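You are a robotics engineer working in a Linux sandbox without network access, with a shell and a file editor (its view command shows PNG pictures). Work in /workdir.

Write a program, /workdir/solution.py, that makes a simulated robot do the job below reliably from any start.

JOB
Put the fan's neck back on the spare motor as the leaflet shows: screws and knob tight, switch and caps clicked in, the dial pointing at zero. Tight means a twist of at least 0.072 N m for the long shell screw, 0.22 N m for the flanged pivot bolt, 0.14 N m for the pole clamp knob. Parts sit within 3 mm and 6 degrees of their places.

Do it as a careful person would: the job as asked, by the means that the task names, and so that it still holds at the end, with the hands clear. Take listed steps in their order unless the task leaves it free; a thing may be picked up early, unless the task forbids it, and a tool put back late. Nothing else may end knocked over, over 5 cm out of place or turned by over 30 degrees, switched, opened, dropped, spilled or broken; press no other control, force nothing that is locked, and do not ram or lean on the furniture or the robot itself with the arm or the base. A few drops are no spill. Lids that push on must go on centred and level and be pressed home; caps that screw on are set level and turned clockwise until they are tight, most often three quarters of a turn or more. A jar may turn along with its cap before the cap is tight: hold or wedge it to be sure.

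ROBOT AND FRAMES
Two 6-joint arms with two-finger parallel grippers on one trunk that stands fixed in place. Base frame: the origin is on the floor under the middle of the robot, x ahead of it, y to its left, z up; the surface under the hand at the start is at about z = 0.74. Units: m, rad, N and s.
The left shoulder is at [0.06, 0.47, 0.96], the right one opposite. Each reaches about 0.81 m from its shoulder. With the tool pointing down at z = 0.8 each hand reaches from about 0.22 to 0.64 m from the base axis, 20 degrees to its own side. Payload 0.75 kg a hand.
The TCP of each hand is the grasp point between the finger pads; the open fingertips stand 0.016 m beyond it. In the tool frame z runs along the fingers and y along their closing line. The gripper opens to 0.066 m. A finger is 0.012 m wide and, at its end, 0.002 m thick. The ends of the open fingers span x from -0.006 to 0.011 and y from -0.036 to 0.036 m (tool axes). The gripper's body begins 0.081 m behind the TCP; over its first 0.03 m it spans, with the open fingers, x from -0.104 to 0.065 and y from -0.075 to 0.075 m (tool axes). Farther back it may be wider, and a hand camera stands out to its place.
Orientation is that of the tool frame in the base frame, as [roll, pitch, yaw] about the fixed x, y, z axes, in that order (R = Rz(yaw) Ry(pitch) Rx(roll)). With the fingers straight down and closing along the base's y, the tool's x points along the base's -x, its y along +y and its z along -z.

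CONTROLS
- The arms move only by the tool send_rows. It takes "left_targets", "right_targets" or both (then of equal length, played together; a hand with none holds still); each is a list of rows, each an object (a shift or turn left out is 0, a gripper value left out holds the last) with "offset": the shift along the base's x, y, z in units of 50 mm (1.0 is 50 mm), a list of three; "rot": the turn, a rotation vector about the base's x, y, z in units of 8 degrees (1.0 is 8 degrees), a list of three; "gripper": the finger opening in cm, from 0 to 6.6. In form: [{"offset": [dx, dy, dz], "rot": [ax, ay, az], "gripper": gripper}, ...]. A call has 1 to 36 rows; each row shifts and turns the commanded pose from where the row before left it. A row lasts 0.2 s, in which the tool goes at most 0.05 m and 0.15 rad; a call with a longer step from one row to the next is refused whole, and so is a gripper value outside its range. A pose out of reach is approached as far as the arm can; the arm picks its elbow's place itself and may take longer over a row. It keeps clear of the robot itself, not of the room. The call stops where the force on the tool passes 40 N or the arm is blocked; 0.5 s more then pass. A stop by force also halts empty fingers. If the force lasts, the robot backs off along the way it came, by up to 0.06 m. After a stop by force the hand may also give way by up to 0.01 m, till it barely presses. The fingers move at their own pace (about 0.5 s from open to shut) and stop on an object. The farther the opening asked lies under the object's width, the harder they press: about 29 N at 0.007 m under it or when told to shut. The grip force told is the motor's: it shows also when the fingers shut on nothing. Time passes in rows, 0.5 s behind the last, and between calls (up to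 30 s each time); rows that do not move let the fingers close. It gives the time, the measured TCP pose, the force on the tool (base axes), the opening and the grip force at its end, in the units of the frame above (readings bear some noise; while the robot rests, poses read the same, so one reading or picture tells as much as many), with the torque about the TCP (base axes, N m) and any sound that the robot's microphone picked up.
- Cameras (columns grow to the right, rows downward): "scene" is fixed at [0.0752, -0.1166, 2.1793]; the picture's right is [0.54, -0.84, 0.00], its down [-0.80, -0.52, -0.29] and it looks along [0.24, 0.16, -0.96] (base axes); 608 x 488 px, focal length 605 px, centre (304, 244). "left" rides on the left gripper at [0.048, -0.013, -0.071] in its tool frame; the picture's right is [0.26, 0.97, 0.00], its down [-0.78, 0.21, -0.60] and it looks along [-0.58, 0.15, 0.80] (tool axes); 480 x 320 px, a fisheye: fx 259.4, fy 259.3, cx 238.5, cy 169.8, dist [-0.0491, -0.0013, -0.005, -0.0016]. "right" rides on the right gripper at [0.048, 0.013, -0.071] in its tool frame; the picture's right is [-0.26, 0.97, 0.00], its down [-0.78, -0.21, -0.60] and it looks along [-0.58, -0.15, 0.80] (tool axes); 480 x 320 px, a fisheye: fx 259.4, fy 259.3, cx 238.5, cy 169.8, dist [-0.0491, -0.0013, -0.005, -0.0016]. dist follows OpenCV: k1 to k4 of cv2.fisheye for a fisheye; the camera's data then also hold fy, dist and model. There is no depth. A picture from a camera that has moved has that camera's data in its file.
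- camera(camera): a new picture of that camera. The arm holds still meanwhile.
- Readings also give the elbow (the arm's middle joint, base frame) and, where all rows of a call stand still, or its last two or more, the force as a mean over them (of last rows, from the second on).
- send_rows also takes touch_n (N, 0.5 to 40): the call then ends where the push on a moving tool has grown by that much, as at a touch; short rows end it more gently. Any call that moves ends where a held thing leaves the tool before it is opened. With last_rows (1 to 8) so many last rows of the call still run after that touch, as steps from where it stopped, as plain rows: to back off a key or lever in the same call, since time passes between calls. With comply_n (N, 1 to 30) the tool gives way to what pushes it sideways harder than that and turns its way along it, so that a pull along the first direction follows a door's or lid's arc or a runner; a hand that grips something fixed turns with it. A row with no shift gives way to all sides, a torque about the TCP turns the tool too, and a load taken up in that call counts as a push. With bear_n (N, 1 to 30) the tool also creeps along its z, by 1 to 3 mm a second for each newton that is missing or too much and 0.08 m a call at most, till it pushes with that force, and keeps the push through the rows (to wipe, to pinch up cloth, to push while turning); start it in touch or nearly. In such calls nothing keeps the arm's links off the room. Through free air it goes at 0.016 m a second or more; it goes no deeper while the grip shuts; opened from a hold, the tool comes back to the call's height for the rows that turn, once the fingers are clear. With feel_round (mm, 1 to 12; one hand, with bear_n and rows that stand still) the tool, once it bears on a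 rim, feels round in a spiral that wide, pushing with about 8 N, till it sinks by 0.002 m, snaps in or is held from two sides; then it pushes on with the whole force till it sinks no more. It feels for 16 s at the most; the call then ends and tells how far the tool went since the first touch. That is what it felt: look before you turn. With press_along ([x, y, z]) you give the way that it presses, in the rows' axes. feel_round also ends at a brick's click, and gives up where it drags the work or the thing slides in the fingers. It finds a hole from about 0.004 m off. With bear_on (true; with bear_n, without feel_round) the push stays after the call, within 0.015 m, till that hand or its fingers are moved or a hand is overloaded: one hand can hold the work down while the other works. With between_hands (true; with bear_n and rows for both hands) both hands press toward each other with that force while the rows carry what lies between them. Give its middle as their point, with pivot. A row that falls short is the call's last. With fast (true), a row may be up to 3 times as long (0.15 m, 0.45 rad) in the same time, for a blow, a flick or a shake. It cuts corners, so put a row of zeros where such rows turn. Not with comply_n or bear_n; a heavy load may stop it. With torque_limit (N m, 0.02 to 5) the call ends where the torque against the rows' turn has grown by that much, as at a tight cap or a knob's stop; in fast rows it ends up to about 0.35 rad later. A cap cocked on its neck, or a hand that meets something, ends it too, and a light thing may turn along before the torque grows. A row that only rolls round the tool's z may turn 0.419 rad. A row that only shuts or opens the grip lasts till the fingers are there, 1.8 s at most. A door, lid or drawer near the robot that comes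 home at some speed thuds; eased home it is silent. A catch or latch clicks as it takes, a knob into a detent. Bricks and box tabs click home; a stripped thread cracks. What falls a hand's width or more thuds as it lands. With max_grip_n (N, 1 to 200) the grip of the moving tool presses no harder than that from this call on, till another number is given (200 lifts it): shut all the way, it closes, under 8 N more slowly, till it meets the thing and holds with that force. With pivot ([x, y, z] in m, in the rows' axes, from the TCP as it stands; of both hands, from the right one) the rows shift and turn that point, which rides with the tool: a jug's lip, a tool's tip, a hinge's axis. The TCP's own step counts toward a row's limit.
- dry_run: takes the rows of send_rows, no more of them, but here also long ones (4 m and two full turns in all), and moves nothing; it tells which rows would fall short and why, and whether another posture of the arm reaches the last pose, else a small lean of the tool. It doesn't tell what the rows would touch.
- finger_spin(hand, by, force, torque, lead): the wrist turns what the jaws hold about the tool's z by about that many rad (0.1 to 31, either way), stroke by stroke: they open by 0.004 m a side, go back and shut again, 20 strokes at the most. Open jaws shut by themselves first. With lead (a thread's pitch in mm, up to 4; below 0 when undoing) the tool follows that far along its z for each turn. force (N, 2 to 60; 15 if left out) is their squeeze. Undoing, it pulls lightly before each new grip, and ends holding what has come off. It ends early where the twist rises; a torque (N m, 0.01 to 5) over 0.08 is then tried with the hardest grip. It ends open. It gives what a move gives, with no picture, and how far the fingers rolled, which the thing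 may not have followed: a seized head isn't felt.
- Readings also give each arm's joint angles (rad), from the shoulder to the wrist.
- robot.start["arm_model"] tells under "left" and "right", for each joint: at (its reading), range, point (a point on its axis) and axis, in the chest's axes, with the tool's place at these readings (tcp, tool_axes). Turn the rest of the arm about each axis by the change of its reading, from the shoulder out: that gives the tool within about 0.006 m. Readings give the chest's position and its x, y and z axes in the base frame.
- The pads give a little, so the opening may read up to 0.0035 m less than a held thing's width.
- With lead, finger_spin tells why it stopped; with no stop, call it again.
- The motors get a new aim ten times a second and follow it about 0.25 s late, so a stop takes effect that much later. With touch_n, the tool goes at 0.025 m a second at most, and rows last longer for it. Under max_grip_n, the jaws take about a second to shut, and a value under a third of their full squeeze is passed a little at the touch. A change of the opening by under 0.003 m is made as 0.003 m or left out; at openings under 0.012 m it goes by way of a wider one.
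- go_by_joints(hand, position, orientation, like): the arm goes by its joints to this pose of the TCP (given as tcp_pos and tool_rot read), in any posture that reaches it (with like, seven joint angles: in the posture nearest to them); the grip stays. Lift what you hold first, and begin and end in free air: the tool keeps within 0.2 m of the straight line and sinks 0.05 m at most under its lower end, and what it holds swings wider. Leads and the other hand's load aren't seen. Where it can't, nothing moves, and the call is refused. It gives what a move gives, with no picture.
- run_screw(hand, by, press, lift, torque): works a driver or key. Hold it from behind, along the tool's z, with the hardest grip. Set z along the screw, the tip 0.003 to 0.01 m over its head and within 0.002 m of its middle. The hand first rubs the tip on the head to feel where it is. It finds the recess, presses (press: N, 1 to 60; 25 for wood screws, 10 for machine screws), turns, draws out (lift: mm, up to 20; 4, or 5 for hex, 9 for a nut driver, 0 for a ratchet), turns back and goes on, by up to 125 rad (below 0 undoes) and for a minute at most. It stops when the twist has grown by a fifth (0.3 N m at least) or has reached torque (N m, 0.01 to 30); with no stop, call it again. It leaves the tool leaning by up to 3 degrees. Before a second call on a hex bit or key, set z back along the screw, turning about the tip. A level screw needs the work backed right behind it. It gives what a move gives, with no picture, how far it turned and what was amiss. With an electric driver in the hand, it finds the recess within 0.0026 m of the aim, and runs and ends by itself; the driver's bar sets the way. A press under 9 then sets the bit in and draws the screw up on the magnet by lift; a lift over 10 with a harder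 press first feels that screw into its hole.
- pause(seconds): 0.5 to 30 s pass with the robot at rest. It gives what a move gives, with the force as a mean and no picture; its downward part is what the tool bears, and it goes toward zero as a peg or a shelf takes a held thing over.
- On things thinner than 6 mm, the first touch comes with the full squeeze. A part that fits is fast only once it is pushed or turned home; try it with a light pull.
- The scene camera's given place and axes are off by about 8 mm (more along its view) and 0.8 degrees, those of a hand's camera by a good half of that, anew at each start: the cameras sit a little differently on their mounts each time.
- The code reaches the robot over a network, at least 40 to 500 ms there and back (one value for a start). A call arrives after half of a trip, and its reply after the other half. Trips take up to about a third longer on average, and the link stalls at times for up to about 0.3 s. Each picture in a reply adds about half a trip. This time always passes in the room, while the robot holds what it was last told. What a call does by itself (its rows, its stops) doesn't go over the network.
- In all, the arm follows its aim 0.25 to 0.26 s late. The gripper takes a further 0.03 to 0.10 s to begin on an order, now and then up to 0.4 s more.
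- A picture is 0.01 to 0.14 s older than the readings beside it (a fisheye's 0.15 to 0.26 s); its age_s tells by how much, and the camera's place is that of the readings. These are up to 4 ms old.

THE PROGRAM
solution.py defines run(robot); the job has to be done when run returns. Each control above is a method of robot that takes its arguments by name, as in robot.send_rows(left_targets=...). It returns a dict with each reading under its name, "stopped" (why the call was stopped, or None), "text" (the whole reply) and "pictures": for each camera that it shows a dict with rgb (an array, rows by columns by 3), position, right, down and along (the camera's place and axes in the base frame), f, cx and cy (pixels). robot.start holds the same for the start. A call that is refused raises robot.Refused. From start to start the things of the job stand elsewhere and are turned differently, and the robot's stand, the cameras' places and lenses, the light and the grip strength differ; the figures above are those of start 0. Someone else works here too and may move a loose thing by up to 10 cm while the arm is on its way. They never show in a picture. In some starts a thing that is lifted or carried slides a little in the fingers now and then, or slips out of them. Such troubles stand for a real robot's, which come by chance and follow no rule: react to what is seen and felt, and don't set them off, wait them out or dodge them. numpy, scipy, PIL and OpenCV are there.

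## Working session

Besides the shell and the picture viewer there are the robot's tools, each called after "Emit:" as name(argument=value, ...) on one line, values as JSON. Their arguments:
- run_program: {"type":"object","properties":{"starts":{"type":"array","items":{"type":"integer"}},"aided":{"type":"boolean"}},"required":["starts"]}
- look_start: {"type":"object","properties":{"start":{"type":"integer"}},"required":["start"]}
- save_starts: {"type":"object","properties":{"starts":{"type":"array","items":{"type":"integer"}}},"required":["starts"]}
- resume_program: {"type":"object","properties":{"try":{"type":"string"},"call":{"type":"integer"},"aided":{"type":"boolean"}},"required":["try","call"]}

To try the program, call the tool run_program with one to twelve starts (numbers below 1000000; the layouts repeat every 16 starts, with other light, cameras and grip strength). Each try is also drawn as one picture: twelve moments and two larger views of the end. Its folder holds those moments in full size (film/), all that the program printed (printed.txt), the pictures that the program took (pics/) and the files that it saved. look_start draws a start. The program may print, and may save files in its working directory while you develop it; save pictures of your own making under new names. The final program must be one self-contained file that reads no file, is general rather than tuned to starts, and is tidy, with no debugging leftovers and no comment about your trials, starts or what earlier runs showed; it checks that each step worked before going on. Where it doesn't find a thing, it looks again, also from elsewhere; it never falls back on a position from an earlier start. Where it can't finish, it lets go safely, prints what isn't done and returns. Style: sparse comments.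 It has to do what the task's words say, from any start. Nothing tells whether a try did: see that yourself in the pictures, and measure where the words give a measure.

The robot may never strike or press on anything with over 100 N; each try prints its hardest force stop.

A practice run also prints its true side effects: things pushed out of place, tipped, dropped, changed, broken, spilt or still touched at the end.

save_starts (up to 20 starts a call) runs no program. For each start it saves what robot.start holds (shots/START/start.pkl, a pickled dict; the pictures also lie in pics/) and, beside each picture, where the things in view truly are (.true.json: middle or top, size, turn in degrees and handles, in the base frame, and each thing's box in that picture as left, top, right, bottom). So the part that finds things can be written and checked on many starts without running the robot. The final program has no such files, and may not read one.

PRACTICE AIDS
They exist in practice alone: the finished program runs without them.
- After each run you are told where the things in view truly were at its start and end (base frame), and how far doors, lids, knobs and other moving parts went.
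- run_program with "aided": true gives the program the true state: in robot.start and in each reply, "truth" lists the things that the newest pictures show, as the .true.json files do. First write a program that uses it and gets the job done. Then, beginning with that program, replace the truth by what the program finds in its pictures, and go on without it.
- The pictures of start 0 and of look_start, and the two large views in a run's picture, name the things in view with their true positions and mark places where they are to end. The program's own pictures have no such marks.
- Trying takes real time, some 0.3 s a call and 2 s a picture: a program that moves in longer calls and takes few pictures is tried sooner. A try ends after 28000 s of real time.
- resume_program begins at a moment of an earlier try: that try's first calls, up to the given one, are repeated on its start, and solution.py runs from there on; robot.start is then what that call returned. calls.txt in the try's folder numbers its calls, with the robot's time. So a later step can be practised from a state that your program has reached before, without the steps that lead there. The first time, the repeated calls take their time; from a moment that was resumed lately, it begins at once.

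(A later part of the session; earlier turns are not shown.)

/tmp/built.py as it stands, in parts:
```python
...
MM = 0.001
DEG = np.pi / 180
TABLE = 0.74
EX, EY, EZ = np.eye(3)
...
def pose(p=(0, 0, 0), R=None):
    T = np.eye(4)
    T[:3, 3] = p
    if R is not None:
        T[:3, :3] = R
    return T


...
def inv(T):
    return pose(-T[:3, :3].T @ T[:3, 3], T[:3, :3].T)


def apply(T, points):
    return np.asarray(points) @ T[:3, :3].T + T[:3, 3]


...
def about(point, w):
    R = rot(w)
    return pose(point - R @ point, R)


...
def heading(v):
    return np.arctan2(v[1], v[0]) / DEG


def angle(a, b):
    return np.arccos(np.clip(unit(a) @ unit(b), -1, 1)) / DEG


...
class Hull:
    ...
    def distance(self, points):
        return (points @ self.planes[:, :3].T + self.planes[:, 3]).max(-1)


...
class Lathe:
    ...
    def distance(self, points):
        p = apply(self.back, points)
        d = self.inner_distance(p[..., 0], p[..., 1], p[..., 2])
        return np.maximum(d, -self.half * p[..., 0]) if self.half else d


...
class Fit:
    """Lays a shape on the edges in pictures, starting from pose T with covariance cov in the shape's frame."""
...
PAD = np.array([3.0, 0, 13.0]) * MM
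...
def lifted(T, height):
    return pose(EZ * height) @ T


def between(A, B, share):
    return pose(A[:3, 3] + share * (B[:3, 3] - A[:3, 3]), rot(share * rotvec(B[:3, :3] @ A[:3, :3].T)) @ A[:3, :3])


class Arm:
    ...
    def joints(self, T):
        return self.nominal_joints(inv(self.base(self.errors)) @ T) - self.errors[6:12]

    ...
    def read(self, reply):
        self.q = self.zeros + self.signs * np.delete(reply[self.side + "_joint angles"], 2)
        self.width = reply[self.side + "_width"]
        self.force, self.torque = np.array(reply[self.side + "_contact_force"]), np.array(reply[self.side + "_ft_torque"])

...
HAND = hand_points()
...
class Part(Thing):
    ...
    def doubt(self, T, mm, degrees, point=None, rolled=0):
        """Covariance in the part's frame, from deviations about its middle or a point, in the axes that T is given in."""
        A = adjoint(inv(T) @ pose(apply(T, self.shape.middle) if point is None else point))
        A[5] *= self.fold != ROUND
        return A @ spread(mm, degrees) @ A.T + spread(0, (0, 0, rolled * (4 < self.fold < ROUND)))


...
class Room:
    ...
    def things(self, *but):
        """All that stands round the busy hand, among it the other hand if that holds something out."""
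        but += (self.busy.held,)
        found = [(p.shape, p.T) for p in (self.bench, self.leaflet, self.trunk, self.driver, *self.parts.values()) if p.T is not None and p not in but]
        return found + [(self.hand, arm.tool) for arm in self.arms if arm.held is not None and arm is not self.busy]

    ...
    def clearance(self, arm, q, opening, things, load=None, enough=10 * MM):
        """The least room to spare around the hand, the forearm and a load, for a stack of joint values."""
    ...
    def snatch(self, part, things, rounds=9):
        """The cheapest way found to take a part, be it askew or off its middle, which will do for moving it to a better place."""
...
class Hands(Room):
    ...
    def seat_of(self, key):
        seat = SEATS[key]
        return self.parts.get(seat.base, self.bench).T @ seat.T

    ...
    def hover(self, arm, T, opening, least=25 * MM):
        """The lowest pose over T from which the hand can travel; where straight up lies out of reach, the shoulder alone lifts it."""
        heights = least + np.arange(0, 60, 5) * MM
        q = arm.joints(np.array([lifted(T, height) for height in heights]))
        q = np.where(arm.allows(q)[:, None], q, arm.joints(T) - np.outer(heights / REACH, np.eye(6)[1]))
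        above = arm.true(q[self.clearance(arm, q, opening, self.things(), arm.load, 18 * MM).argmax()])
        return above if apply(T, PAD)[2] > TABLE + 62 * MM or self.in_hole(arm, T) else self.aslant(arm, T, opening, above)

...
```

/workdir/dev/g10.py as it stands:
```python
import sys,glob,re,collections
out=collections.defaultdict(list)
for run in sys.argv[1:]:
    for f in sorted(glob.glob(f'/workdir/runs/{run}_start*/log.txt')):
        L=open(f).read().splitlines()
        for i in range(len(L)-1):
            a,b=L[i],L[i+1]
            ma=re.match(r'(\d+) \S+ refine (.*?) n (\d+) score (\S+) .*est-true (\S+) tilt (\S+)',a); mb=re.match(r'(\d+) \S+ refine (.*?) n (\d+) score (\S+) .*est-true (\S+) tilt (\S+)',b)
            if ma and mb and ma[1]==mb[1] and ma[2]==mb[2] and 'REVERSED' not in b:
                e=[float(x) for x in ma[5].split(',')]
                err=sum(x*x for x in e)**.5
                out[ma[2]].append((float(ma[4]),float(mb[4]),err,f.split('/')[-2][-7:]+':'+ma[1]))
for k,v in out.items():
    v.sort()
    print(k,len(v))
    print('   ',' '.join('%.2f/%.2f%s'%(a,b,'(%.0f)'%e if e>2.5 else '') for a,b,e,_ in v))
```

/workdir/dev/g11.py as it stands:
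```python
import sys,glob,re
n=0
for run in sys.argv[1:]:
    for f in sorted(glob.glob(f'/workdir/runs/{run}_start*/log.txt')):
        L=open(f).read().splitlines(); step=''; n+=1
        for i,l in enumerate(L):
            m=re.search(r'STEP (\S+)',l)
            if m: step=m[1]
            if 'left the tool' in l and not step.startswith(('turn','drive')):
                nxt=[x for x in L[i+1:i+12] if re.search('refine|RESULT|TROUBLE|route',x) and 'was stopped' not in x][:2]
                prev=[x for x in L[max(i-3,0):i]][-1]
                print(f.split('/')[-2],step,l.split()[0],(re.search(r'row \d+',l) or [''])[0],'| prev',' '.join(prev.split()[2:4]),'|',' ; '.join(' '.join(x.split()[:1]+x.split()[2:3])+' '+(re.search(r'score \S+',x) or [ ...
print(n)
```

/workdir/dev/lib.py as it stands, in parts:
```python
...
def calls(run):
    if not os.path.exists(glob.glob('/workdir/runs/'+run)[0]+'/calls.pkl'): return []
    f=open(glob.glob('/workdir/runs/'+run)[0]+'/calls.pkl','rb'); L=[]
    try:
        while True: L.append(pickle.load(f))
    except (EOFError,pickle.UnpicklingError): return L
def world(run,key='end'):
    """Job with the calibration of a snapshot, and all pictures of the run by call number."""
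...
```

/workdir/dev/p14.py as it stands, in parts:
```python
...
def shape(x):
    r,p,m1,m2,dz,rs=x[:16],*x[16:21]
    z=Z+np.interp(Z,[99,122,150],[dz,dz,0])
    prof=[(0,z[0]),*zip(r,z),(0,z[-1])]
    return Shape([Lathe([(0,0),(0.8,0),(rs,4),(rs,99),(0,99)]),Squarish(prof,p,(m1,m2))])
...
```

```bash
cd /workdir; sed -n 1,80p src/a_geom.py; cat dev/aid.py; cat dev/hooks.py
```

```text
import collections
import contextlib
import copy
import functools
import itertools

import cv2
import numpy as np
from scipy import ndimage
from scipy.spatial import ConvexHull

MM = 0.001
DEG = np.pi / 180
TABLE = 0.74
EX, EY, EZ = np.eye(3)


# ---------------------------------------------------------------- poses

def norm(v):
    return float(np.linalg.norm(v))


def unit(v):
    v = np.asarray(v, float)
    return v / (np.linalg.norm(v, axis=-1, keepdims=True) + 1e-12)


def rot(w):
    return cv2.Rodrigues(np.asarray(w, float))[0]


def rotvec(R):
    w = np.array([R[2, 1] - R[1, 2], R[0, 2] - R[2, 0], R[1, 0] - R[0, 1]]) / 2
    s, c = norm(w), (np.trace(R) - 1) / 2
    if s < 1e-4:
        return w if c > 0 else cv2.Rodrigues(np.ascontiguousarray(R))[0].ravel()
    return w * np.arctan2(s, c) / s


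def pose(p=(0, 0, 0), R=None):
    T = np.eye(4)
    T[:3, 3] = p
    if R is not None:
        T[:3, :3] = R
    return T


def shift(x=0.0, y=0.0, z=0.0):
    """A translation given in millimetres."""
    return pose(np.array([x, y, z]) * MM)


def turn(axis, degrees):
    return pose(R=rot(np.asarray(axis) * degrees * DEG))


def inv(T):
    return pose(-T[:3, :3].T @ T[:3, 3], T[:3, :3].T)


def apply(T, points):
    return np.asarray(points) @ T[:3, :3].T + T[:3, 3]


def exp(x):
    return pose(x[:3], rot(x[3:6]))


def log(T):
    return np.r_[T[:3, 3], rotvec(T[:3, :3])]


def about(point, w):
    R = rot(w)
    return pose(point - R @ point, R)


def skew(v):
    return np.array([[0, -v[2], v[1]], [v[2], 0, -v[0]], [-v[1], v[0], 0]])


NAMES={'toothed tilt ring':'ring','red fibre washer':'washer','grey pivot cap':'cap','black capacitor':'capacitor','orange terminal block':'terminal','black pole sleeve':'sleeve','rotary speed switch':'switch','pointer dial':'dial','lower neck shell':'lower','upper neck shell':'upper','rubber cord bush':'bush','flanged pivot bolt':'bolt','pole clamp knob':'knob'}
def true_bench(truth):
    s=__import__('os').getcwd().split('_start')
    if len(s)>1:
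        x,y={2:(0,.1),7:(0,.1),8:(0,.1),3:(-.05,.15),6:(-.05,.15),9:(-.05,.15),4:(0,.2),10:(0,-.05),11:(0,.15),12:(0,.05),13:(0,-.1),15:(-.05,.05)}.get(int(s[-1].split('_')[0])%16,(0,0)); return pose([.51+x,.13+y,TABLE])
    c=[t for t in truth if 'driver' in t['name']][0]['centre']; return pose([0.51+round((c[0]-0.519)*20)/20,0.13+round((c[1]+0.225)*20)/20,TABLE])
def true_pose(t,part,yaw=None):
    k=NAMES.get(t['name'],'screw'); R=turn(EZ,t['yaw'] if yaw is None else yaw)@turn(EY,t['tilt'])
    if k in('lower','upper'): R=R@turn(EZ,90)
    if k=='dial': R=R@turn(EZ,180)
    if k=='sleeve': R=turn(EZ,t['yaw']+90)@turn(EY,90)
    return pose(t['centre'])@R@pose(-part.shape.middle)
def fill(room,truth,B=None):
    B0=true_bench(truth); room.bench.T=B=B0 if B is None else B
    for t in truth:
        if t['name'] in NAMES: p=room.parts[NAMES[t['name']]]; p.T=B@inv(B0)@true_pose(t,p)
    room.parts['screw1'].T=B@shift(45,-172,4); room.parts['screw2'].T=B@shift(45,-200,4)


import pickle,time,os,traceback,re
np.set_printoptions(linewidth=220,suppress=True,precision=1)
cv2.setNumThreads(1)
class Spy:
    def __init__(s,r,n=0): s.r=r; s.start=r.start; s.Refused=r.Refused; s.n=n; s.last=r.start; s.truth=r.start.get('truth'); s.f=open('calls.pkl','wb'); pickle.dump((n,'start',{},r.start),s.f)
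    def merge(s,new):
        if new: s.truth=[t for t in s.truth or [] if t['name'] not in [u['name'] for u in new]]+list(new)
    def __getattr__(s,name):
        if name.startswith('__'): raise AttributeError(name)
        def call(**k):
            if time.time()-T0>CFG.get('limit',2400) or s.n-CFG.get('mark',s.n)>CFG.get('calls',260): raise SystemExit('limit')
            r=getattr(s.r,name)(**k); s.n+=1; s.merge(r.get('truth'))
            pickle.dump((s.n,name,k,{a:b for a,b in r.items() if a!='truth' or name=='camera'}),s.f)
            if 'clock' in r:
                s.last=r; t=[l for l in r['text'].split('\n') if l and not re.match(r'(head pan|left_|right_|chest|clock|truth|stops so|left joints allow|right joints allow)',l)]
                if t: say('TEXT',*t)
            return r
        return call
LOGF=None; SPY=None; JOB=None; T0=time.time()
def fmt(v): return ','.join('%.1f'%x for x in np.ravel(v))
def say(*w):
    print(SPY.n,'%.0fs'%SPY.last['clock'],*[fmt(x) if isinstance(x,np.ndarray) else '%.2f'%x if isinstance(x,float) else x for x in w],file=LOGF,flush=True)
def crop(p,part,T,name,others=()):
    X=apply(inv(p.T)@T,part.shape.middle[None]); k=min(6,150/(max(part.shape.radius*1.1,0.03)/norm(X)*260)); c=p.project(X)[0]
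    M=np.array([[-k,0,150+k*c[0]],[0,-k,150+k*c[1]]]); im=cv2.warpAffine(p.rgb[:,:,::-1].copy(),M,(300,300),flags=cv2.INTER_CUBIC); E=p.visible(part.shape,T,list(others),3)
    for q in (p.trace(E,T)[0]@M[:,:2].T+M[:,2] if len(E) else ()): cv2.circle(im,tuple(np.round(q*8).astype(int)),5,(255,255,0),-1,cv2.LINE_AA,3)
    cv2.putText(im,'%d %s'%(SPY.n,name),(3,14),0,0.5,(0,255,0),1); cv2.imwrite('ov/%04d_%s.jpg'%(SPY.n,name.replace(' ','_')),im)
def true_of(part):
    if not SPY.truth: return None
    if part is JOB.driver: return [t for t in SPY.truth if 'driver' in t['name']]
    key=[k for k,p in JOB.parts.items() if p is part][0]; c=[t for t in SPY.truth if NAMES.get(t['name'],'screw' if 'shell screw' in t['name'] else '')==key.rstrip('12')]
    return c
def off_truth(part,T):
    c=true_of(part)
    if not c: return ''
    m=apply(true_bench(SPY.truth)@inv(JOB.bench.T)@T,part.shape.middle); t=min(c,key=lambda t:norm(m-t['centre']))
    return 'est-true %s tilt %.0f/%s yaw %.0f/%s'%(fmt((m-t['centre'])*1000),angle(T[:3,2],EZ),t['tilt'],heading(T[:3,0]),t['yaw'])
def note(what,*a):
    if what in('refine','grasp'):
        part,pics,fit=a[:3]; T=a[3] if len(a)>3 else part.T; m=part.shape.middle
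        say(what,part.name,'n',fit.count,'score',fit.score,'moved',(apply(fit.T,m)-apply(T,m))*1000,rotvec(fit.T[:3,:3]@T[:3,:3].T)/DEG,off_truth(part,fit.T),*a[4:])
        crop(pics[-1],part,fit.T,what+' '+part.name,JOB.things(part))
    elif what in('settled','gripped','sink','press','inserted'):
        arm,T,pt=a; d=apply(arm.tool,pt)-apply(T,pt); j=arm.jacobian(arm.q,pt)[:3,1]
        if what=='settled': d[:2]-=j[:2]/j[2]*d[2]
        if what in('sink','press'): return print('   %s %s Fz%.0f;'%(what[0],fmt(d*1000) if what=='sink' else '%.1f'%((arm.tool[2,3]-TABLE)*1000),arm.force[2]),end='',file=LOGF)
        say(what,d*1000,'rot',rotvec(arm.tool[:3,:3]@T[:3,:3].T)/DEG,'F',arm.force,'w %.1f z %.1f'%(arm.width*1000,(arm.tool[2,3]-TABLE)*1000))
    elif what=='shot': CFG.get('extra') and crop(a[0].picture(),a[1],a[1].T,'shot '+a[1].name,JOB.things(a[1]))
    elif what in('found','fingers','screw'): pass
    elif what=='route':
        part,take,stops=a; say(what,part.name,float(take.cost),*([take.arm.side,'via' if stops else 'direct','tilt %.0f slope %.0f w %.0f open %.0f'%(angle(take.tool[:3,2],-EZ),take.tool[2,1]/DEG,part.widths[take.grip]*1e3,take.opening*1e3)] if take.arm else []))
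    elif what=='key': CFG['key']=a[0]
    elif what=='snapshot': snapshot(a[0])
    elif what=='stroke':
        arm,pt=a[:2]; a=(0,*a); key=CFG['key']; part=JOB.parts[key]; c=true_of(part); t=min(c,key=lambda t:norm((true_bench(SPY.truth)@inv(JOB.bench.T)@part.T)[:3,3]-t['centre'])) if c else {}
        say(what,'q5 %.2f w %.1f Fz %.0f'%(arm.q[5],arm.width*1000,arm.force[2]),(apply(arm.tool,pt)-apply(JOB.seat_of(key),EZ*SEATS[key].thread.head))*1000,'tw %.2f'%arm.twist(),t.get('centre'),t.get('yaw'),*[' '.join('%d'%round(x) for x in v) for v in a[3:]])
    elif what=='picture':
        arm=a[0]
        if CFG.get('extra') and arm.held is not None:
            p=arm.picture(); crop(p,arm.held,arm.tool@arm.grasp,'at '+arm.held.name,JOB.things()); say('held',off_truth(arm.held,arm.tool@arm.grasp))
    else: say(what,*a)
ARMKEYS=('errors','doubt','sightings','aim','way','lag','grasp')
def snapshot(key):
    J=JOB; pickle.dump(dict(n=SPY.n,start=SPY.start,truth=SPY.truth,bench=J.bench.T,driver=J.driver.T,memo=(J.meeting,J.collar_grip,{k:p.wound for k,p in J.parts.items()}),leaflet=J.leaflet.T,busy=J.arms.index(J.busy or J.arms[0]),parts={k:(p.T,p.sure,p.fitted) for k,p in J.parts.items()},arms=[{k:getattr(a,k) for k in ARMKEYS} for a in J.arms],held=[[k for k,p in dict(J.parts,driver=J.driver).items() if p is a.held] for a in J.arms]),open('state_%s.pkl'%key,'wb'))
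    CFG['mark']=SPY.n; say('STEP',key,'real %.0f cpu %.0f'%(time.time()-T0,time.process_time()))
def _locked(old):
    import fcntl,ctypes
    def new(self,pictures,*a):
        with open('/tmp/locate%d.lock'%(os.getpid()%2),'w') as f:
            fcntl.flock(f,fcntl.LOCK_EX); r=old(self,pictures,*a)
            for p in (pictures if isinstance(pictures,list) else a[0]): p.maps={}
            ctypes.CDLL(None).malloc_trim(0); return r
    return new
for _n in('locate','register'): setattr(Search,_n,_locked(getattr(Search,_n)))
def begin(robot):
    global LOGF,SPY,JOB
    CFG.update(CFG.get('by',{}).get(int(os.getcwd().split('start')[-1].split('_')[0]),{}))
    os.makedirs('ov',exist_ok=True); LOGF=open('log.txt','w'); SPY=Spy(robot)
    if CFG.get('state'):
        S=pickle.load(open('/workdir/runs/%s/state_%s.pkl'%CFG['state'],'rb')); SPY.start=S['start']; SPY.n=S['n']; SPY.truth=S.get('truth'); SPY.merge(robot.start.get('truth'))
    JOB=Job(SPY)
    if CFG.get('state'):
        JOB.bench.T=S['bench']; JOB.driver.T=S.get('driver',JOB.bench.T@DRIVER_HOLE)
        JOB.leaflet.T,JOB.leaflet.sure,JOB.busy=S['leaflet'],True,JOB.arms[S['busy']]
        for k,v in S['parts'].items(): JOB.parts[k].T,JOB.parts[k].sure,JOB.parts[k].fitted=v
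        for a,d in zip(JOB.arms,S['arms']): a.__dict__.update(d); a.read(robot.start)
        for a,h in zip(JOB.arms,S['held']): a.held=dict(JOB.parts,driver=JOB.driver)[h[0]] if h else None
        if len(S.get('memo') or ())==3:
            JOB.meeting,JOB.collar_grip,w=S['memo']
            for k in w: JOB.parts[k].wound=w[k]
    return JOB
def run(robot):
    job=begin(robot)
    try: main(job)
    except (Exception,SystemExit): say(traceback.format_exc()); print(traceback.format_exc()[-200:])
    snapshot('end'); SPY.f.close()
```

```bash
cd /workdir/dev; export OMP_NUM_THREADS=1 OPENBLAS_NUM_THREADS=1; cat > y2.py <<'EOF'
from lib import *
job,P=world('040_start172','screw1')
part=job.parts['upper']; pics=[P[445]]
T=job.seat_of('upper')
tr=[t for t in job.truth if 'upper' in t['name']][0]; print(tr['centre'],tr['yaw'],tr['tilt'])
B=pose([.51,.18,TABLE])@inv(job.bench.T)
def show(f): print('%.2f %d'%(f.score,f.count),(apply(B@f.T,part.shape.middle)-tr['centre'])*1e3,'tilt %.0f yaw %.0f'%(angle(f.T[:3,2],EZ),heading(f.T[:3,0])-90))
rng=np.random.default_rng(0)
others=job.things(part)
for mode in ((8,4,2),(4,2,1)):
  t=time.time(); fits=[]
  for i in range(24):
    m=apply(T,part.shape.middle); d=rng.normal(size=6)
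    G=pose(d[:3]*[6,6,3]*MM+5*MM*EZ)@about(m,d[3:]*10*DEG)@T
    f=Fit(part.shape,G,part.doubt(G,4,7),pics,others,mode)
    fits.append(f)
  fits.sort(key=lambda f:-f.score*f.count**.3)
  for f in fits[:4]: show(f)
  print(time.time()-t)
  f=fits[0]
  for i in range(2):
    f=Fit(part.shape,f.T,part.doubt(f.T,2,4),pics,others,(3,2,1)); show(f)
EOF
python y2.py
```

```text
[0.415, 0.191, 0.846] -105.0 18
0.62 461 [-0.98  1.02  1.18] tilt 18 yaw -103
0.62 467 [-1.01  1.    1.27] tilt 18 yaw -103
0.61 449 [-0.98  1.06  1.24] tilt 18 yaw -103
0.59 421 [-1.    1.01  1.32] tilt 18 yaw -103
1.2899985313415527
0.63 462 [-0.99  1.04  1.27] tilt 18 yaw -103
0.62 462 [-0.99  1.04  1.27] tilt 18 yaw -103
0.62 493 [-1.06  1.01  1.32] tilt 18 yaw -103
0.59 424 [-1.05  1.04  1.41] tilt 18 yaw -103
0.57 426 [-0.97  1.01  1.3 ] tilt 18 yaw -103
0.51 442 [-0.89  0.74  0.13] tilt 17 yaw -103
1.174945592880249
0.63 463 [-1.    1.02  1.28] tilt 18 yaw -103
0.62 462 [-0.99  1.04  1.27] tilt 18 yaw -103
```

```bash
cd /workdir; grep -h "gripped" runs/03[4-9]_start*/log.txt runs/040*/log.txt | grep -o " w -\?[0-9.]*" | awk '$2<4{print $2}' | sort -n | tr '\n' ' '; echo; grep -n "EMPTY" src/*.py | cut -c1-170; W=165 dev/L 040_start213 "STEP lower" "STEP end" | head -40; grep -A8 "def bolt_shape" src/b_shapes.py; for s in 163 166; do grep -B4 -A3 "pivot bolt isn't" runs/040_start$s/log.txt | cut -c1-165; done
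```

```text
0.0 0.0 0.0 0.0 0.0 0.0 0.0 0.0 0.0 0.0 0.3 0.3 0.3 0.3 0.4 0.6 2.7 2.7 2.7 3.0 3.2 3.2 3.2 3.2 3.2 3.2 3.4 3.4 3.4 3.5 3.5 
src/g_hands.py:5:EMPTY = 1.5 * MM
src/g_hands.py:88:        elif arm.width < EMPTY:
src/i_driver.py:208:        return arm.width > EMPTY
src/j_job.py:142:            if holders[0].width < EMPTY:
src/j_job.py:149:            if arm.width > EMPTY:
120 250s STEP lower real 429 cpu 52
120 250s route pivot bolt 6.70 left via tilt 20 slope -11 w 8 open 21
123 266s refine pivot bolt n 114 score 0.37 moved 0.8,0.3,0.0 -0.1,-0.5,1.4 est-true 1.5,0.6,-0.7 tilt 71/71 yaw -105/-104.0
133 277s gripped 0.9,-0.1,1.6 rot -0.5,0.3,0.4 F -4.5,2.2,5.7 w 0.3 z 37.3
135 279s grasp pivot bolt n 90 score 0.18 moved -0.5,0.0,0.1 -0.1,0.2,-1.6 est-true 4.1,1.7,-4.3 tilt 84/101 yaw -132/76.0
135 279s TROUBLE the pivot bolt isn't in the fingers
150 307s route pivot bolt 4.60 left via tilt 16 slope -11 w 5 open 14
156 325s refine pivot bolt n 127 score 0.33 moved 0.1,-1.0,-0.1 0.1,-0.2,-0.4 est-true 0.5,-0.3,-0.5 tilt 71/71 yaw 60/-154.0
157 327s TEXT stopped in row 5 (left hand): the force on the tool passed its limit at 48 N (the readings are from after the stop); the commanded pose is now the meas
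158 328s TROUBLE the left arm was stopped
173 369s route pivot bolt 4.46 left via tilt 15 slope -10 w 5 open 14
179 387s refine pivot bolt n 130 score 0.35 moved -0.6,-0.7,-0.1 0.3,-0.1,0.2 est-true -0.3,-0.6,-1.3 tilt 71/71 yaw 60/-154.0
180 390s TEXT stopped in row 5 (left hand): the force on the tool passed its limit at 56 N (the readings are from after the stop); the commanded pose is now the meas
181 391s TROUBLE the left arm was stopped
193 412s route pivot bolt 4.66 left via tilt 17 slope -11 w 5 open 14
197 428s refine pivot bolt n 125 score 0.35 moved 0.3,-0.3,-0.1 0.5,0.3,1.4 est-true 0.2,-0.5,-1.0 tilt 71/71 yaw 60/-154.0
199 432s TEXT stopped in row 7 (left hand): the force on the tool passed its limit at 46 N (the readings are from after the stop); the commanded pose is now the meas
200 434s TROUBLE the left arm was stopped
212 447s route pivot bolt 4.41 left via tilt 14 slope -9 w 5 open 14
216 456s refine pivot bolt n 130 score 0.28 moved 0.4,0.2,-0.0 -0.2,0.3,0.4 est-true 0.4,0.2,-0.9 tilt 71/71 yaw 60/-154.0
217 458s TEXT stopped in row 5 (left hand): the force on the tool passed its limit at 52 N (the readings are from after the stop); the commanded pose is now the meas
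218 460s TROUBLE the left arm was stopped
218 460s FAILED lower the left arm was stopped
223 468s STEP end real 585 cpu 99
def bolt_shape():
    return Shape([tube(2.3, 0, 23.8), tube(10.4, 23.8, 25.3), tube(4.7, 25.3, 29.3)])


def knob_shape():
    neck, under, top = 11.0, 16.2, 26.2
    marks = [outline([turn(EZ, 22.5 * i)[:3, 0] * (13.8, 15.9)[i % 2] + z * EZ for i in range(16)]) for z in (under, top)]
    return Shape([tube(2.4, 0, neck), tube(5.4, neck, under), tube(13.4, under, top, drawn=False)], marks)

1072 1742s refine pivot bolt n 126 score 0.34 moved 0.1,0.6,-0.0 0.6,-0.1,-1.8 est-true -0.1,0.9,0.0 tilt 71/72 yaw -158/-140.0
1074 1746s settled 0.5,0.2,4.2 rot 0.2,-0.6,-0.1 F -20.7,-13.8,4.0 w 26.7 z 30.2
   s 1.5,1.0,3.8 Fz4;   s 1.8,1.2,3.9 Fz3;   s 1.3,0.6,1.6 Fz3;   s 0.8,0.2,0.3 Fz3;1079 1752s gripped 0.3,0.8,-0.1 rot 0.1,-0.3,0.3 F -14.4,-9.6,3.8 w 0.3 z 25.9
   s -1.1,-0.5,0.1 Fz-9;   s -1.3,-1.1,1.5 Fz-6;   s 0.3,-0.3,4.2 Fz-8;   s -0.1,-0.5,5.7 Fz-10;   s -0.1,-0.6,9.5 Fz-8;   s -0.5,-0.9,13.0 Fz-8;   s -1.2,-1.2,14.9 
1089 1764s TROUBLE the pivot bolt isn't in the fingers
1114 1831s route pivot bolt 2.15 right via tilt 41 slope -2 w 21 open 28
1119 1856s refine pivot bolt n 140 score 0.34 moved -0.3,0.7,0.0 -0.1,0.3,-0.9 est-true 0.4,0.5,-0.3 tilt 71/71 yaw -118/-119.0
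1121 1860s settled -0.5,-0.1,-0.1 rot -0.2,-0.0,-0.0 F -12.1,-7.7,5.6 w 27.6 z 17.8
826 1107s refine pivot bolt n 87 score 0.39 moved -0.2,0.3,-0.0 0.0,0.3,-0.8 est-true 0.6,0.3,-0.2 tilt 71/71 yaw -95/-165.0
828 1110s settled -0.6,-0.2,2.8 rot -0.2,-0.2,-0.0 F -12.7,14.3,6.9 w 18.7 z 25.5
   s 0.7,-1.6,3.9 Fz4;   s -0.0,-1.6,1.7 Fz5;   s 0.6,-0.5,0.3 Fz5;832 1113s gripped 2.8,1.2,0.6 rot -0.4,-0.1,0.5 F -10.2,12.9,4.3 w 0.4 z 23.3
834 1116s grasp pivot bolt n 65 score 0.17 moved 0.0,-0.2,0.2 -0.7,0.4,0.4 est-true 2.0,2.1,-1.2 tilt 72/87 yaw -93/133.0
834 1116s TROUBLE the pivot bolt isn't in the fingers
849 1140s route pivot bolt 9.31 right via tilt 42 slope -13 w 8 open 19
853 1160s refine pivot bolt n 110 score 0.44 moved -2.9,-1.1,-0.4 -0.2,0.2,-0.9 est-true -2.5,-1.0,-0.7 tilt 71/72 yaw -103/48.0
855 1162s settled -0.4,0.2,4.1 rot 0.6,0.2,-0.3 F -2.6,-3.2,4.3 w 26.6 z 30.2
```

```bash
cd /workdir; cat src/d_arm.py
```

```text
# ---------------------------------------------------------------- an arm

DOWN = turn(EY, 180)
PAD = np.array([3.0, 0, 13.0]) * MM
TIP = np.array([0, 0, 15.4]) * MM
WIDEST = 66 * MM
REACH = 0.6
# A joint hangs by SAG, trails its aim by PLAY in the way it last moved, and gives by 1 / STIFFNESS under a torque.
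SAG = np.array([0, 20.0, 8.0, 0, 1.0, 0]) * 1e-3
PLAY = np.array([2.5, 15.0, 6.0, 3.0, 3.5, 3.0]) * 1e-3
LEEWAY = np.array([0.05, 0.003, 0.05, 0.05, 0.05, 0.05])
TICK = 1.6e-3
STIFFNESS = np.array([200.0, 430, 430, 100, 100, 50])
ROLL_STIFFNESS = 9.3
# Doubt about the arm's base, its joints' zeros and the camera's mount.
DOUBT = np.r_[np.array([20, 20, 7]) * MM, np.array([0.4, 0.4, 2, 0.6, 0.6, 0.6, 2.5, 2.5, 2.5]) * DEG, [3.5 * MM] * 3, [0.45 * DEG] * 3]
FINGERS = {side: finger_shape(side) for side in (1, -1)}
FAT_FINGERS = {side: finger_shape(side, 0.9) for side in (1, -1)}


class Trouble(Exception):
    """A step went otherwise than planned."""


def spun(axis, angles):
    """Rotations about one coordinate axis, as a stack of poses."""
    i, j = (axis + 1) % 3, (axis + 2) % 3
    T = np.zeros(np.shape(angles) + (4, 4)) + np.eye(4)
    T[..., i, i] = T[..., j, j] = np.cos(angles)
    T[..., j, i] = np.sin(angles)
    T[..., i, j] = -T[..., j, i]
    return T


def small_log(T):
    w = [T[..., 2, 1] - T[..., 1, 2], T[..., 0, 2] - T[..., 2, 0], T[..., 1, 0] - T[..., 0, 1]]
    return np.concatenate([T[..., :3, 3], np.stack(w, -1) / 2], -1)


def lifted(T, height):
    return pose(EZ * height) @ T


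def between(A, B, share):
    return pose(A[:3, 3] + share * (B[:3, 3] - A[:3, 3]), rot(share * rotvec(B[:3, :3] @ A[:3, :3].T)) @ A[:3, :3])


class Arm:
    """Kinematics, calibration and motion. Poses are true ones; joint values are as the motors read them."""

    def __init__(self, robot, side):
        self.robot, self.side = robot, side
        model, chest = robot.start["arm_model"][side], np.array(robot.start["chest position"])
        self.shoulder, elbow, wrist = np.array(model["point"])[[1, 3, 5]] + chest
        tool = pose(model["tcp"] + chest, np.array(model["tool_axes"]).T)
        self.links = norm(elbow - self.shoulder), norm(wrist - elbow), norm(tool[:3, 3] - wrist)
        self.forget()
        real = [0, 1, 3, 4, 5, 6]
        q = self.nominal_joints(tool)
        self.signs = np.sign((self.jacobian(q)[3:].T * np.array(model["axis"])[real]).sum(1))
        self.zeros = q - self.signs * np.array(model["at"])[real]
        self.limits = np.sort(self.zeros + self.signs * np.array(model["range"])[real].T, 0) + [[1], [-1]] * LEEWAY
        self.read(robot.start)
        self.lens = Picture(robot.start["pictures"][side])
        self.mount = inv(self.nominal(self.q)) @ self.lens.T
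        self.aim, self.way, self.lag = self.q, np.zeros(6), -SAG
        self.held, self.grasp, self.clicked = None, None, False

    # kinematics

    def chain(self, q):
        """Frames at the elbow, the wrist and the tool."""
        upper, fore, hand = (pose(EX * length) for length in self.links)
        elbow = pose(self.shoulder) @ spun(2, q[..., 0]) @ spun(1, q[..., 1]) @ upper
        wrist = elbow @ spun(1, q[..., 2]) @ fore
        return elbow, wrist, wrist @ spun(0, q[..., 3]) @ spun(1, q[..., 4]) @ spun(0, q[..., 5]) @ (hand @ spun(1, np.pi / 2))

    def nominal(self, q):
        return self.chain(q)[2]

    def nominal_joints(self, T):
        upper, fore, hand = self.links
        v = T[..., :3, 3] - hand * T[..., :3, 2] - self.shoulder
        waist = np.arctan2(v[..., 1], v[..., 0])
        elbow = np.arccos(np.clip(((v * v).sum(-1) - upper ** 2 - fore ** 2) / (2 * upper * fore), -1, 1))
        shoulder = -np.arctan2(v[..., 2], np.hypot(v[..., 0], v[..., 1])) - np.arctan2(fore * np.sin(elbow), upper + fore * np.cos(elbow))
        M = spun(1, -shoulder - elbow) @ spun(2, -waist) @ T @ spun(1, -np.pi / 2)
        wrist = np.arctan2(M[..., 1, 0], -M[..., 2, 0]), np.arccos(np.clip(M[..., 0, 0], -1, 1)), np.arctan2(M[..., 0, 1], M[..., 0, 2])
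        return np.stack([waist, shoulder, elbow, *wrist], -1)

    def base(self, errors):
        return pose(self.shoulder) @ exp(errors[:6]) @ pose(-self.shoulder)

    def true(self, q, errors=None):
        errors = self.errors if errors is None else errors
        return self.base(errors) @ self.nominal(q + errors[6:12])

    def joints(self, T):
        return self.nominal_joints(inv(self.base(self.errors)) @ T) - self.errors[6:12]

    def stretch(self, q):
        upper, fore, _ = self.links
        return np.sqrt(upper ** 2 + fore ** 2 + 2 * upper * fore * np.cos(q[..., 2]))

    def unsteadiness(self, q):
        """The nearer the arm is to being straight, the more its elbow jitters."""
        return 8 * np.exp((self.stretch(q) - REACH) / (30 * MM))

    def allows(self, q):
        within = ((q > self.limits[0]) & (q < self.limits[1])).all(-1)
        return within & (self.stretch(q) < REACH) & (self.stretch(q) > 0.17) & (q[..., 4] > 0.2) & (np.abs(q[..., [0, 3]]) < 1.9).all(-1)

    def jacobian(self, q, point=(0, 0, 0)):
        """How a point of the tool moves and turns with each joint, in the room's axes."""
        T = self.true(q + np.vstack([np.zeros(6), np.eye(6) * 1e-6])) @ pose(point)
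        return adjoint(pose(R=T[0, :3, :3])) @ small_log(inv(T[0]) @ T[1:]).T / 1e-6

    @property
    def tool(self):
        return self.true(self.q)

    @property
    def load(self):
        """Points of the held part in the tool's frame."""
        return np.zeros((0, 3)) if self.held is None else apply(self.grasp, self.held.points)

    # calibration

    def forget(self):
        self.errors, self.doubt, self.sightings = np.zeros(18), np.diag(DOUBT ** 2), []

    def eye(self, q, errors=None):
        """The camera's pose in the room, or without joint values in the tool's frame."""
        errors = self.errors if errors is None else errors
        mount = self.mount @ exp(errors[12:])
        return mount if q is None else self.true(q, errors) @ mount

    def eye_jacobian(self, q):
        back = np.linalg.inv(self.eye(q))
        return np.stack([small_log(back @ self.eye(q, self.errors + e)) for e in np.eye(18) * 1e-6], -1) / 1e-6

    def compare(self, picture, shape, T, others, carried=False, **search):
        """Fits a shape whose pose T is known, in the room or on the tool, within the doubt about the camera."""
        A, J = adjoint(inv(T) @ picture.T), self.eye_jacobian(None if carried else picture.q)
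        return Fit(shape, T, A @ (2 * J @ self.doubt @ J.T + spread(0.4, 0.12)) @ A.T, [picture], others, **search)

    def learn(self, picture, T, fit, carried=False):
        """Takes a good fit as a measurement of where the camera truly is."""
        if fit.count < 60 or fit.score < 0.27:
            return False
        q, A = None if carried else picture.q, adjoint(inv(fit.T) @ picture.T)
        information = 0.3 * A.T @ fit.information @ A
        information = np.linalg.solve(np.eye(6) + information @ spread(0.15, 0.05), information)
        self.sightings.append((q, self.eye(q) @ inv(picture.T) @ T @ inv(fit.T) @ picture.T, information))
        self.calibrate()
        self.place(picture)
        return True

    def recentre(self):
        """Shifts and turns all sightings so that the arm's base stands at its own place; returns that change."""
        change = inv(self.base(self.errors * np.isin(range(18), (0, 1, 5))))
        self.sightings = [(q, T if q is None else change @ T, information) for q, T, information in self.sightings]
        self.calibrate()
        return change

    def calibrate(self):
        groups = [[s for s in self.sightings if (s[0] is None) == carried] for carried in (False, True)]
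        for _ in range(3):
            H, b = np.diag(DOUBT ** -2), -self.errors / DOUBT ** 2
            for group in filter(None, groups):
                q, seen, information = zip(*group)
                q = None if q[0] is None else np.array(q)
                miss = small_log(np.linalg.inv(self.eye(q)) @ np.array(seen))
                J = np.broadcast_to(self.eye_jacobian(q), (len(miss), 6, 18))
                chi = np.einsum("ni,nij,nj->n", miss, information, miss)
                weighted = J.transpose(0, 2, 1) @ (np.array(information) / np.sqrt(1 + chi / 8)[:, None, None])
                H, b = H + (weighted @ J).sum(0), b + (weighted @ miss[..., None]).sum(0)[:, 0]
            self.doubt = np.linalg.inv(H)
            self.errors = self.errors + self.doubt @ b

    def place(self, picture):
        picture.T = self.eye(picture.q)
        back = inv(self.eye(None))
        picture.blockers[:2] = [(FAT_FINGERS[s], back @ pose(EY * s * picture.width / 2)) for s in (1, -1)]

    def picture(self):
        picture = Picture(self.robot.camera(camera=self.side)["pictures"][self.side])
        picture.q, picture.width, picture.arm = self.q, self.width, self
        self.place(picture)
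        return picture

    def sight_fingers(self, picture):
        solids = [Hull(s.corners / MM + [0, side * picture.width / MM / 2, 0], i == 0)
                  for side in (1, -1) for i, s in enumerate(FINGERS[side].solids)]
        picture.blockers = []
        fit = self.compare(picture, Shape(solids), self.true(picture.q), [], carried=True, **WIDE_SEARCH)
        self.learn(picture, self.true(picture.q), fit, carried=True)
        self.place(picture)

    # motion

    def read(self, reply):
        self.q = self.zeros + self.signs * np.delete(reply[self.side + "_joint angles"], 2)
        self.width = reply[self.side + "_width"]
        self.force, self.torque = np.array(reply[self.side + "_contact_force"]), np.array(reply[self.side + "_ft_torque"])

    def aim_for(self, q, way=0):
        """The aim under which the joints come to rest at q, having moved a given way; the shoulder's load grows with reach."""
        load = np.ones(6)
        load[1] = (self.links[0] * np.cos(q[1]) + self.links[1] * np.cos(q[1] + q[2])) / 0.48
        return q + (self.lag + PLAY * way) * load

    def jump(self, q, mend=True):
        """Goes by the joints, after which the aim is known exactly, whereas rows let it drift."""
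        T = self.nominal(q)
        angles = np.arctan2(T[2, 1], T[2, 2]), -np.arcsin(T[2, 0]), np.arctan2(T[1, 0], T[0, 0])
        like = np.insert((q - self.zeros) * self.signs, 2, 0)
        self.moved(q, self.robot.go_by_joints(hand=self.side, position=T[:3, 3].tolist(), orientation=np.array(angles).tolist(),
                                              like=like.tolist()), mend)

    def moved(self, aim, reply, mend=True):
        self.read(reply)
        self.aim = aim
        self.clicked |= any(line.startswith("heard") and ("snap" in line or "click" in line) for line in reply["text"].splitlines())
        if reply["stopped"]:
            self.aim, self.way = self.q, np.zeros(6)
            if mend:
                with contextlib.suppress(self.robot.Refused):
                    self.jump(self.aim_for(self.q), mend=False)
            raise Trouble(f"the {self.side} arm was stopped")

    def play(self, aims, opening=None, fast=False):
        """Sends joint aims as rows."""
        steps = []
        for a, b in zip([self.aim, *aims], aims):
            way = log(inv(self.nominal(a)) @ self.nominal(b))
            steps += list(np.linspace(a, b, 2 + int(max(norm(way[:3]) / 0.048, norm(way[3:]) / (0.42 if fast else 0.145))))[1:])
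        for first in range(0, len(steps), 36):
            part = np.array(steps[first:first + 36])
            T = self.nominal(np.vstack([self.aim, part]))
            rows = [{"offset": ((B[:3, 3] - A[:3, 3]) / 0.05).round(9).tolist(),
                     "rot": (rotvec(B[:3, :3] @ A[:3, :3].T) / (8 * DEG)).round(9).tolist()} for A, B in zip(T, T[1:])]
            if opening is not None:
                rows[0]["gripper"] = float(np.clip(opening * 100, 0, 6.6))
            self.moved(part[-1], self.robot.send_rows(**{self.side + "_targets": rows}, fast=fast))

    def follow(self, path, opening=None, rest=0, free=True):
        """Moves the joints along a path. In free air, what they fall short by is made up for in later moves."""
        aims, start = [], self.q
        for before, q in zip([start, *path], path):
            self.way = np.clip(self.way + (q - before) / 0.0005, -1, 1)
            aims.append(self.aim_for(q, self.way))
        self.play(aims + aims[-1:] * rest, opening)
        if free:
            short = (path[-1] - self.q) * (np.abs(self.q - start) > 0.006)
            self.lag = np.clip(self.lag + 0.2 * short, -SAG - PLAY, -SAG + PLAY)

    def nudge(self, step, relax=False, ticks=1):
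        """A small step of some joints; one that sticks gets a further tick each time. Relaxed, the others don't creep."""
        way = np.sign(step)
        change = way * np.maximum(way * (self.aim_for(self.q + step, 0.85 * way) - self.aim), ticks * TICK)
        if relax:
            change = np.where(way, change, self.aim_for(self.q) - self.aim)
        self.way = np.where(way, way, self.way * (not relax))
        try:
            self.jump(self.aim + change)
        except self.robot.Refused:
            note("refused")
            self.play([self.aim + change])

    def grip(self, opening):
        self.play([self.aim], opening)

    def roll(self, by, point=TIP):
        """Rolls the hand clockwise about the line from the wrist through a point of the tool."""
        axis = unit(point + EZ * self.links[2])
        q = self.joints(self.tool @ np.array([about(point, axis * a) for a in np.linspace(0, by, 2 + int(abs(by) / 0.34))]))
        self.play(list(self.aim + np.unwrap(q, axis=0)[1:] - q[0]), fast=True)

    def twist(self):
        """The torque with which the hand rolls clockwise, from how far it trails its aim."""
        return (self.aim[5] - self.q[5]) * ROLL_STIFFNESS

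    def paced(self, a, b):
        """A straight way in joint space, cut into rows."""
        shares = np.linspace(0, 1, 41)
        T = self.nominal(a + shares[:, None] * (b - a))
        steps = small_log(np.linalg.inv(T[:-1]) @ T[1:])
        time = np.r_[0, np.cumsum(np.maximum(np.linalg.norm(steps[:, :3], axis=1) / 0.032, np.linalg.norm(steps[:, 3:], axis=1) / 0.1))]
        return list(a + np.interp(np.linspace(0, time[-1], int(time[-1]) + 2)[1:], time, shares)[:, None] * (b - a))

    def glide(self, T, pace=6 * MM, **how):
        """Moves the tool in a straight line."""
        start = self.tool
        way = log(inv(start) @ T)
        n = 1 + int(max(norm(way[:3]) / pace, norm(way[3:]) / 0.08))
        path = self.joints(np.array([between(start, T, (i + 1) / n) for i in range(n)]))
        if (self.stretch(path) > REACH + 4 * MM).any() or np.abs(np.diff([self.q, *path], axis=0)).max() > 1:
            raise Trouble("that lies out of reach")
        self.follow(list(path), **how)

    def settle(self, T, point=PAD, within=0.45 * MM, height=None, tries=9):
        """Sets the wrist so that the shoulder alone, in going down, takes a point of the tool to its place in T.

        With a tolerance for the height, the elbow takes it there instead, which it does in finer steps.
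        """
        joints = [1 if height is None else 2, 3, 4, 5]
        for left in range(tries, -1, -1):
            miss = apply(T, point) - apply(self.tool, point)
            twist = rotvec(T[:3, :3] @ self.tool[:3, :3].T)[2]
            J = self.jacobian(self.q, point)[[0, 1, 2, 5]]
            if height is not None and (abs(miss[2]) < height or left < tries / 2):
                miss[2] = 0
            step, A = np.zeros(6), J[:, joints]
            step[joints] = np.linalg.solve(A.T @ A + 0.01 ** 2 * np.eye(4), A.T @ np.r_[miss, twist])
            off = np.abs(step) * np.r_[0, 0, 0, np.linalg.norm(J[:2, 3:5], axis=0), 0.045] / within
            off[2] = 0 if height is None else abs(miss[2]) / height
            if off.max() < 1 or not left:
                return
            if left < tries - 1 and angle(self.tool[:3, 2], T[:3, 2]) > 5:
                raise Trouble("something is in the hand's way")
            step *= off >= 1
            if 0 < abs(step[3]) < 0.005:
                step[0], step[3] = step[3] * (J[:2, 3] @ J[:2, 0]) / (J[:2, 0] @ J[:2, 0]), 0
            self.nudge(step, relax=True)

    def trim(self, T, point=PAD, within=1 * MM):
        """Brings all joints to their values for T, till a point of the tool is in its place."""
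        for _ in range(6):
            step = self.joints(T) - self.q
            if norm(apply(T, point) - apply(self.tool, point)) < within or np.abs(step).max() < 1.5 * TICK:
                return
            self.nudge(step * (np.abs(step) > 1.5 * TICK), relax=True)

    def draw_out(self, height, step):
        """Lifts a thing out of a narrow hole, each joint aiming only a little ahead, so that it doesn't wedge."""
        T = self.tool
        for _ in range(40):
            risen = max(self.height(T), 0)
            if risen > height:
                return
            way = self.joints(lifted(T, 1.2 * risen + step)) - self.q
            self.nudge(way * (np.abs(way) > TICK), relax=True)
            note("sink", self, T, PAD)
        raise Trouble("it sticks in its hole")

    def rise(self, height, point=PAD):
        """Lifts the tool by the shoulder alone."""
        T = lifted(self.tool, height)
        for _ in range(6):
            if self.height(T, point) < -0.25 * height:
                self.nudge(np.eye(6)[1] * self.height(T, point) / -self.jacobian(self.q, point)[2, 1], ticks=2)

    def height(self, T, point=PAD):
        return (apply(self.tool, point) - apply(T, point))[2]

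    def bears(self):
        return self.force[2] > 8

    def dip(self, T, point=PAD, ticks=1):
        """Lowers the tool by the shoulder till it bears or is down at T; tells how far above T it is then."""
        for _ in range(14):
            left = self.height(T, point)
            if left < 0.6 * MM or self.bears():
                break
            self.nudge(np.eye(6)[1] * min(left, 3 * MM) / -self.jacobian(self.q, point)[2, 1], ticks=ticks)
            note("sink", self, T, point)
        return self.height(T, point)
```

```bash
cd /workdir/dev; export OMP_NUM_THREADS=1 OPENBLAS_NUM_THREADS=1; grep -n "def finger_shape" -A14 ../src/b_shapes.py; grep -n "def cradle_shape" -A14 ../src/b_shapes.py; cat > y3.py <<'EOF'
from lib import *
job,P=world('040_start213','end')
L=calls('040_start213'); arm=job.arms[0]
def dense():
    rows=[]
    for side,z in itertools.product((1,-1),np.linspace(15.6,-41,40)):
        s=(15.6-z)/56.6
        for x,y in itertools.product(np.linspace(-3.4-16*s,8.6+12.4*s,15),(5*s,2+19*s)): rows.append((x,side*y,z,side,0))
    return np.array(rows)*[MM,MM,MM,.5,MM]
D=dense()
for n,name,k,r in L:
    if n in(157,180,199,217):
        arm.read(r)
        for H in (HAND,D):
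            loc=H[:,:3]+H[:,3:4]*EY*arm.width
            d=job.distance(apply(arm.tool,loc),[(job.bench.shape,job.bench.T)])-H[:,4]
            i=d.argmin(); print(n,'w %.1f'%(arm.width*1e3),'gap %.1f'%(d[i]*1e3),H[i,:3]*1e3,apply(inv(job.bench.T)@arm.tool,loc[i])*1e3,'pad z',(apply(arm.tool,PAD)[2]-TABLE)*1e3)
EOF
python y3.py
```

```text
185:def finger_shape(side, grow=0.0):
186-    """One finger in the tool's frame, with the jaws shut."""
187-    near, far, near_z, far_z, thick = 8.6, -3.4, 15.4, 15.3, 1.8
188-    tip_y, root_near, root_far, root_in, root_out, root_side = -0.2, 19.7, -9.0, 5.2, 26.0, 20.0
189-    blade = [(near, tip_y, near_z), (far, tip_y, far_z), (near, tip_y + thick, near_z), (far, tip_y + thick, far_z),
190-             (root_near, root_in, -41), (root_far, root_in, -41), (root_side, root_out, -41), (root_far, root_out, -41)]
191-    knuckle = [(x, y, z) for y in (4.5, 24.5) for x, z in ((-7, -41), (21, -40.5), (27, -45), (30, -53), (27, -66), (-11, -66))]
192-    solids = []
193-    for corners in (np.array(blade), np.array(knuckle)):
194-        corners = np.vstack([corners + np.array(c) * grow for c in itertools.product((-1, 1), repeat=3)]) if grow else corners
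195-        solids.append(Hull(corners * [1, side, 1], drawn=not solids and not grow))
196-    return Shape(solids)
17:def cradle_shape():
18-    plate, seat, cheek, gap, side, step, saddle = 9.4, 55.8, 71.9, 19.9, 33.0, 40.1, (-167.4, -145.7)
19-    solids = [
20-        box((-175.3, step), 91.0, (0, plate)),
21-        box((step, 181.0), (-71.6, 87.4), (0, plate)),
22-        box((-99.5, -44.5), 59.0, (plate, 45.4)),
23-        box(saddle, 2 * gap, (plate, seat), False),
24-        box(saddle, (gap, side), (plate, cheek)),
25-        box(saddle, (-side, -gap), (plate, cheek)),
26-        box((-13.5, 13.1), 30.8, (plate, 48.5)),
27-    ]
28-    marks = [circle(3.7, plate + 0.3, x, y) for x in (-129.6, 20.5) for y in (-37.9, 37.9)]
29-    marks += [line((x, -gap, seat), (x, gap, seat)) for x in saddle]
30-    return Shape(solids, marks)
31-
157 w 11.9 gap 0.8 [ 2.6 -2.  15.6] [-100.92   28.38   45.87] pad z 46.80902479530358
157 w 11.9 gap 0.5 [ 0.89 -2.   15.6 ] [-100.02   29.8    45.53] pad z 46.80902479530358
180 w 11.6 gap 1.1 [ 2.6 -2.  15.6] [-101.23   27.09   46.39] pad z 47.52507855446875
180 w 11.6 gap 0.4 [-0.83 -2.   15.6 ] [-99.38  29.89  45.71] pad z 47.52507855446875
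199 w 11.6 gap -0.2 [ 2.49 -3.21 12.  ] [-100.2    29.06   44.21] pad z 41.409279801704834
199 w 11.6 gap 0.3 [ 1.55 -2.97 12.7 ] [-99.82  29.7   43.28] pad z 41.409279801704834
217 w 11.9 gap 0.3 [ 2.6 -2.  15.6] [-100.04   28.59   46.32] pad z 47.60733249206916
217 w 11.9 gap 0.6 [ 0.89 -2.   15.6 ] [-99.12  29.99  45.97] pad z 47.60733249206916
```

```bash
cd /workdir/dev; export OMP_NUM_THREADS=1 OPENBLAS_NUM_THREADS=1; cat > y4.py <<'EOF'
from lib import *
job,P=world('040_start213','end')
part=job.parts['bolt']; L=calls('040_start213')
for a in job.arms: a.read(L[-1][3] if 'clock' in L[-1][3] else L[-2][3])
print(apply(inv(job.bench.T)@part.T,part.shape.middle)*1e3)
for i in range(3):
    take=job.snatch(part,job.things(part)); arm=take.arm; T=take.tool
    print('cost %.1f w %.0f open %.0f'%(take.cost,part.widths[take.grip]*1e3,take.opening*1e3),arm.side,apply(inv(job.bench.T)@T,PAD)*1e3)
    hs=np.arange(0,70,5)*MM
    print(job.clearance(arm,arm.joints(np.array([lifted(T,h) for h in hs])),take.opening,job.things(part))*1e3)
    above=job.hover(arm,lifted(T,10*MM),take.opening+4*MM,20*MM); print('above',(above-T)[:3,3]*1e3)
    print(job.clearance(arm,arm.joints(np.array([between(T,above,s) for s in np.linspace(0,1,14)])),take.opening,job.things(part))*1e3)
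arm=job.arms[0]
for n,name,k,r in L:
    if n in(154,155,157,177,178,180,196,198,199) and 'clock' in r:
        arm.read(r); print(n,name,apply(inv(job.bench.T)@arm.tool,PAD)*1e3,arm.width)
EOF
python y4.py
```

```text
[-109.62   34.18   16.06]
cost 4.5 w 5 open 14 left [-109.35   34.51   15.58]
[-0.47 -0.47 -0.47 -0.47 -0.47  0.38  1.61  3.26  6.91 10.   10.   10.   10.   10.  ]
above [ 0. -0. 70.]
[-0.47 -0.47 -0.47 -0.47 -0.47  0.38  1.61  4.94  9.99 10.   10.   10.   10.   10.  ]
cost 4.5 w 5 open 14 left [-109.32   34.54   15.58]
[-0.43 -0.17 -0.17 -0.17 -0.17  0.18  1.37  3.16  6.99 10.   10.   10.   10.   10.  ]
above [ 0.  0. 70.]
[-0.43 -0.17 -0.17 -0.17 -0.17  0.18  1.37  5.02 10.   10.   10.   10.   10.   10.  ]
cost 4.5 w 5 open 14 left [-109.18   34.74   15.5 ]
[-0.33 -0.24 -0.24 -0.24 -0.24  0.22  1.45  3.1   6.83 10.   10.   10.   10.   10.  ]
above [-0. -0. 70.]
[-0.33 -0.24 -0.24 -0.24 -0.24  0.22  1.45  4.86  9.91 10.   10.   10.   10.   10.  ]
154 send_rows [-110.23   34.43   86.73] 0.0321
155 go_by_joints [-109.58   34.13   86.43] 0.0321
157 send_rows [-108.06   32.66   46.81] 0.0119
177 send_rows [-109.92   34.4    85.94] 0.0221
178 go_by_joints [-109.17   33.98   84.79] 0.0221
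180 send_rows [-108.13   31.44   47.53] 0.0116
196 go_by_joints [-108.66   35.14   85.06] 0.023
198 send_rows [-106.29   32.77   41.26] 0.0095
199 send_rows [-107.86   33.04   41.41] 0.0116
```

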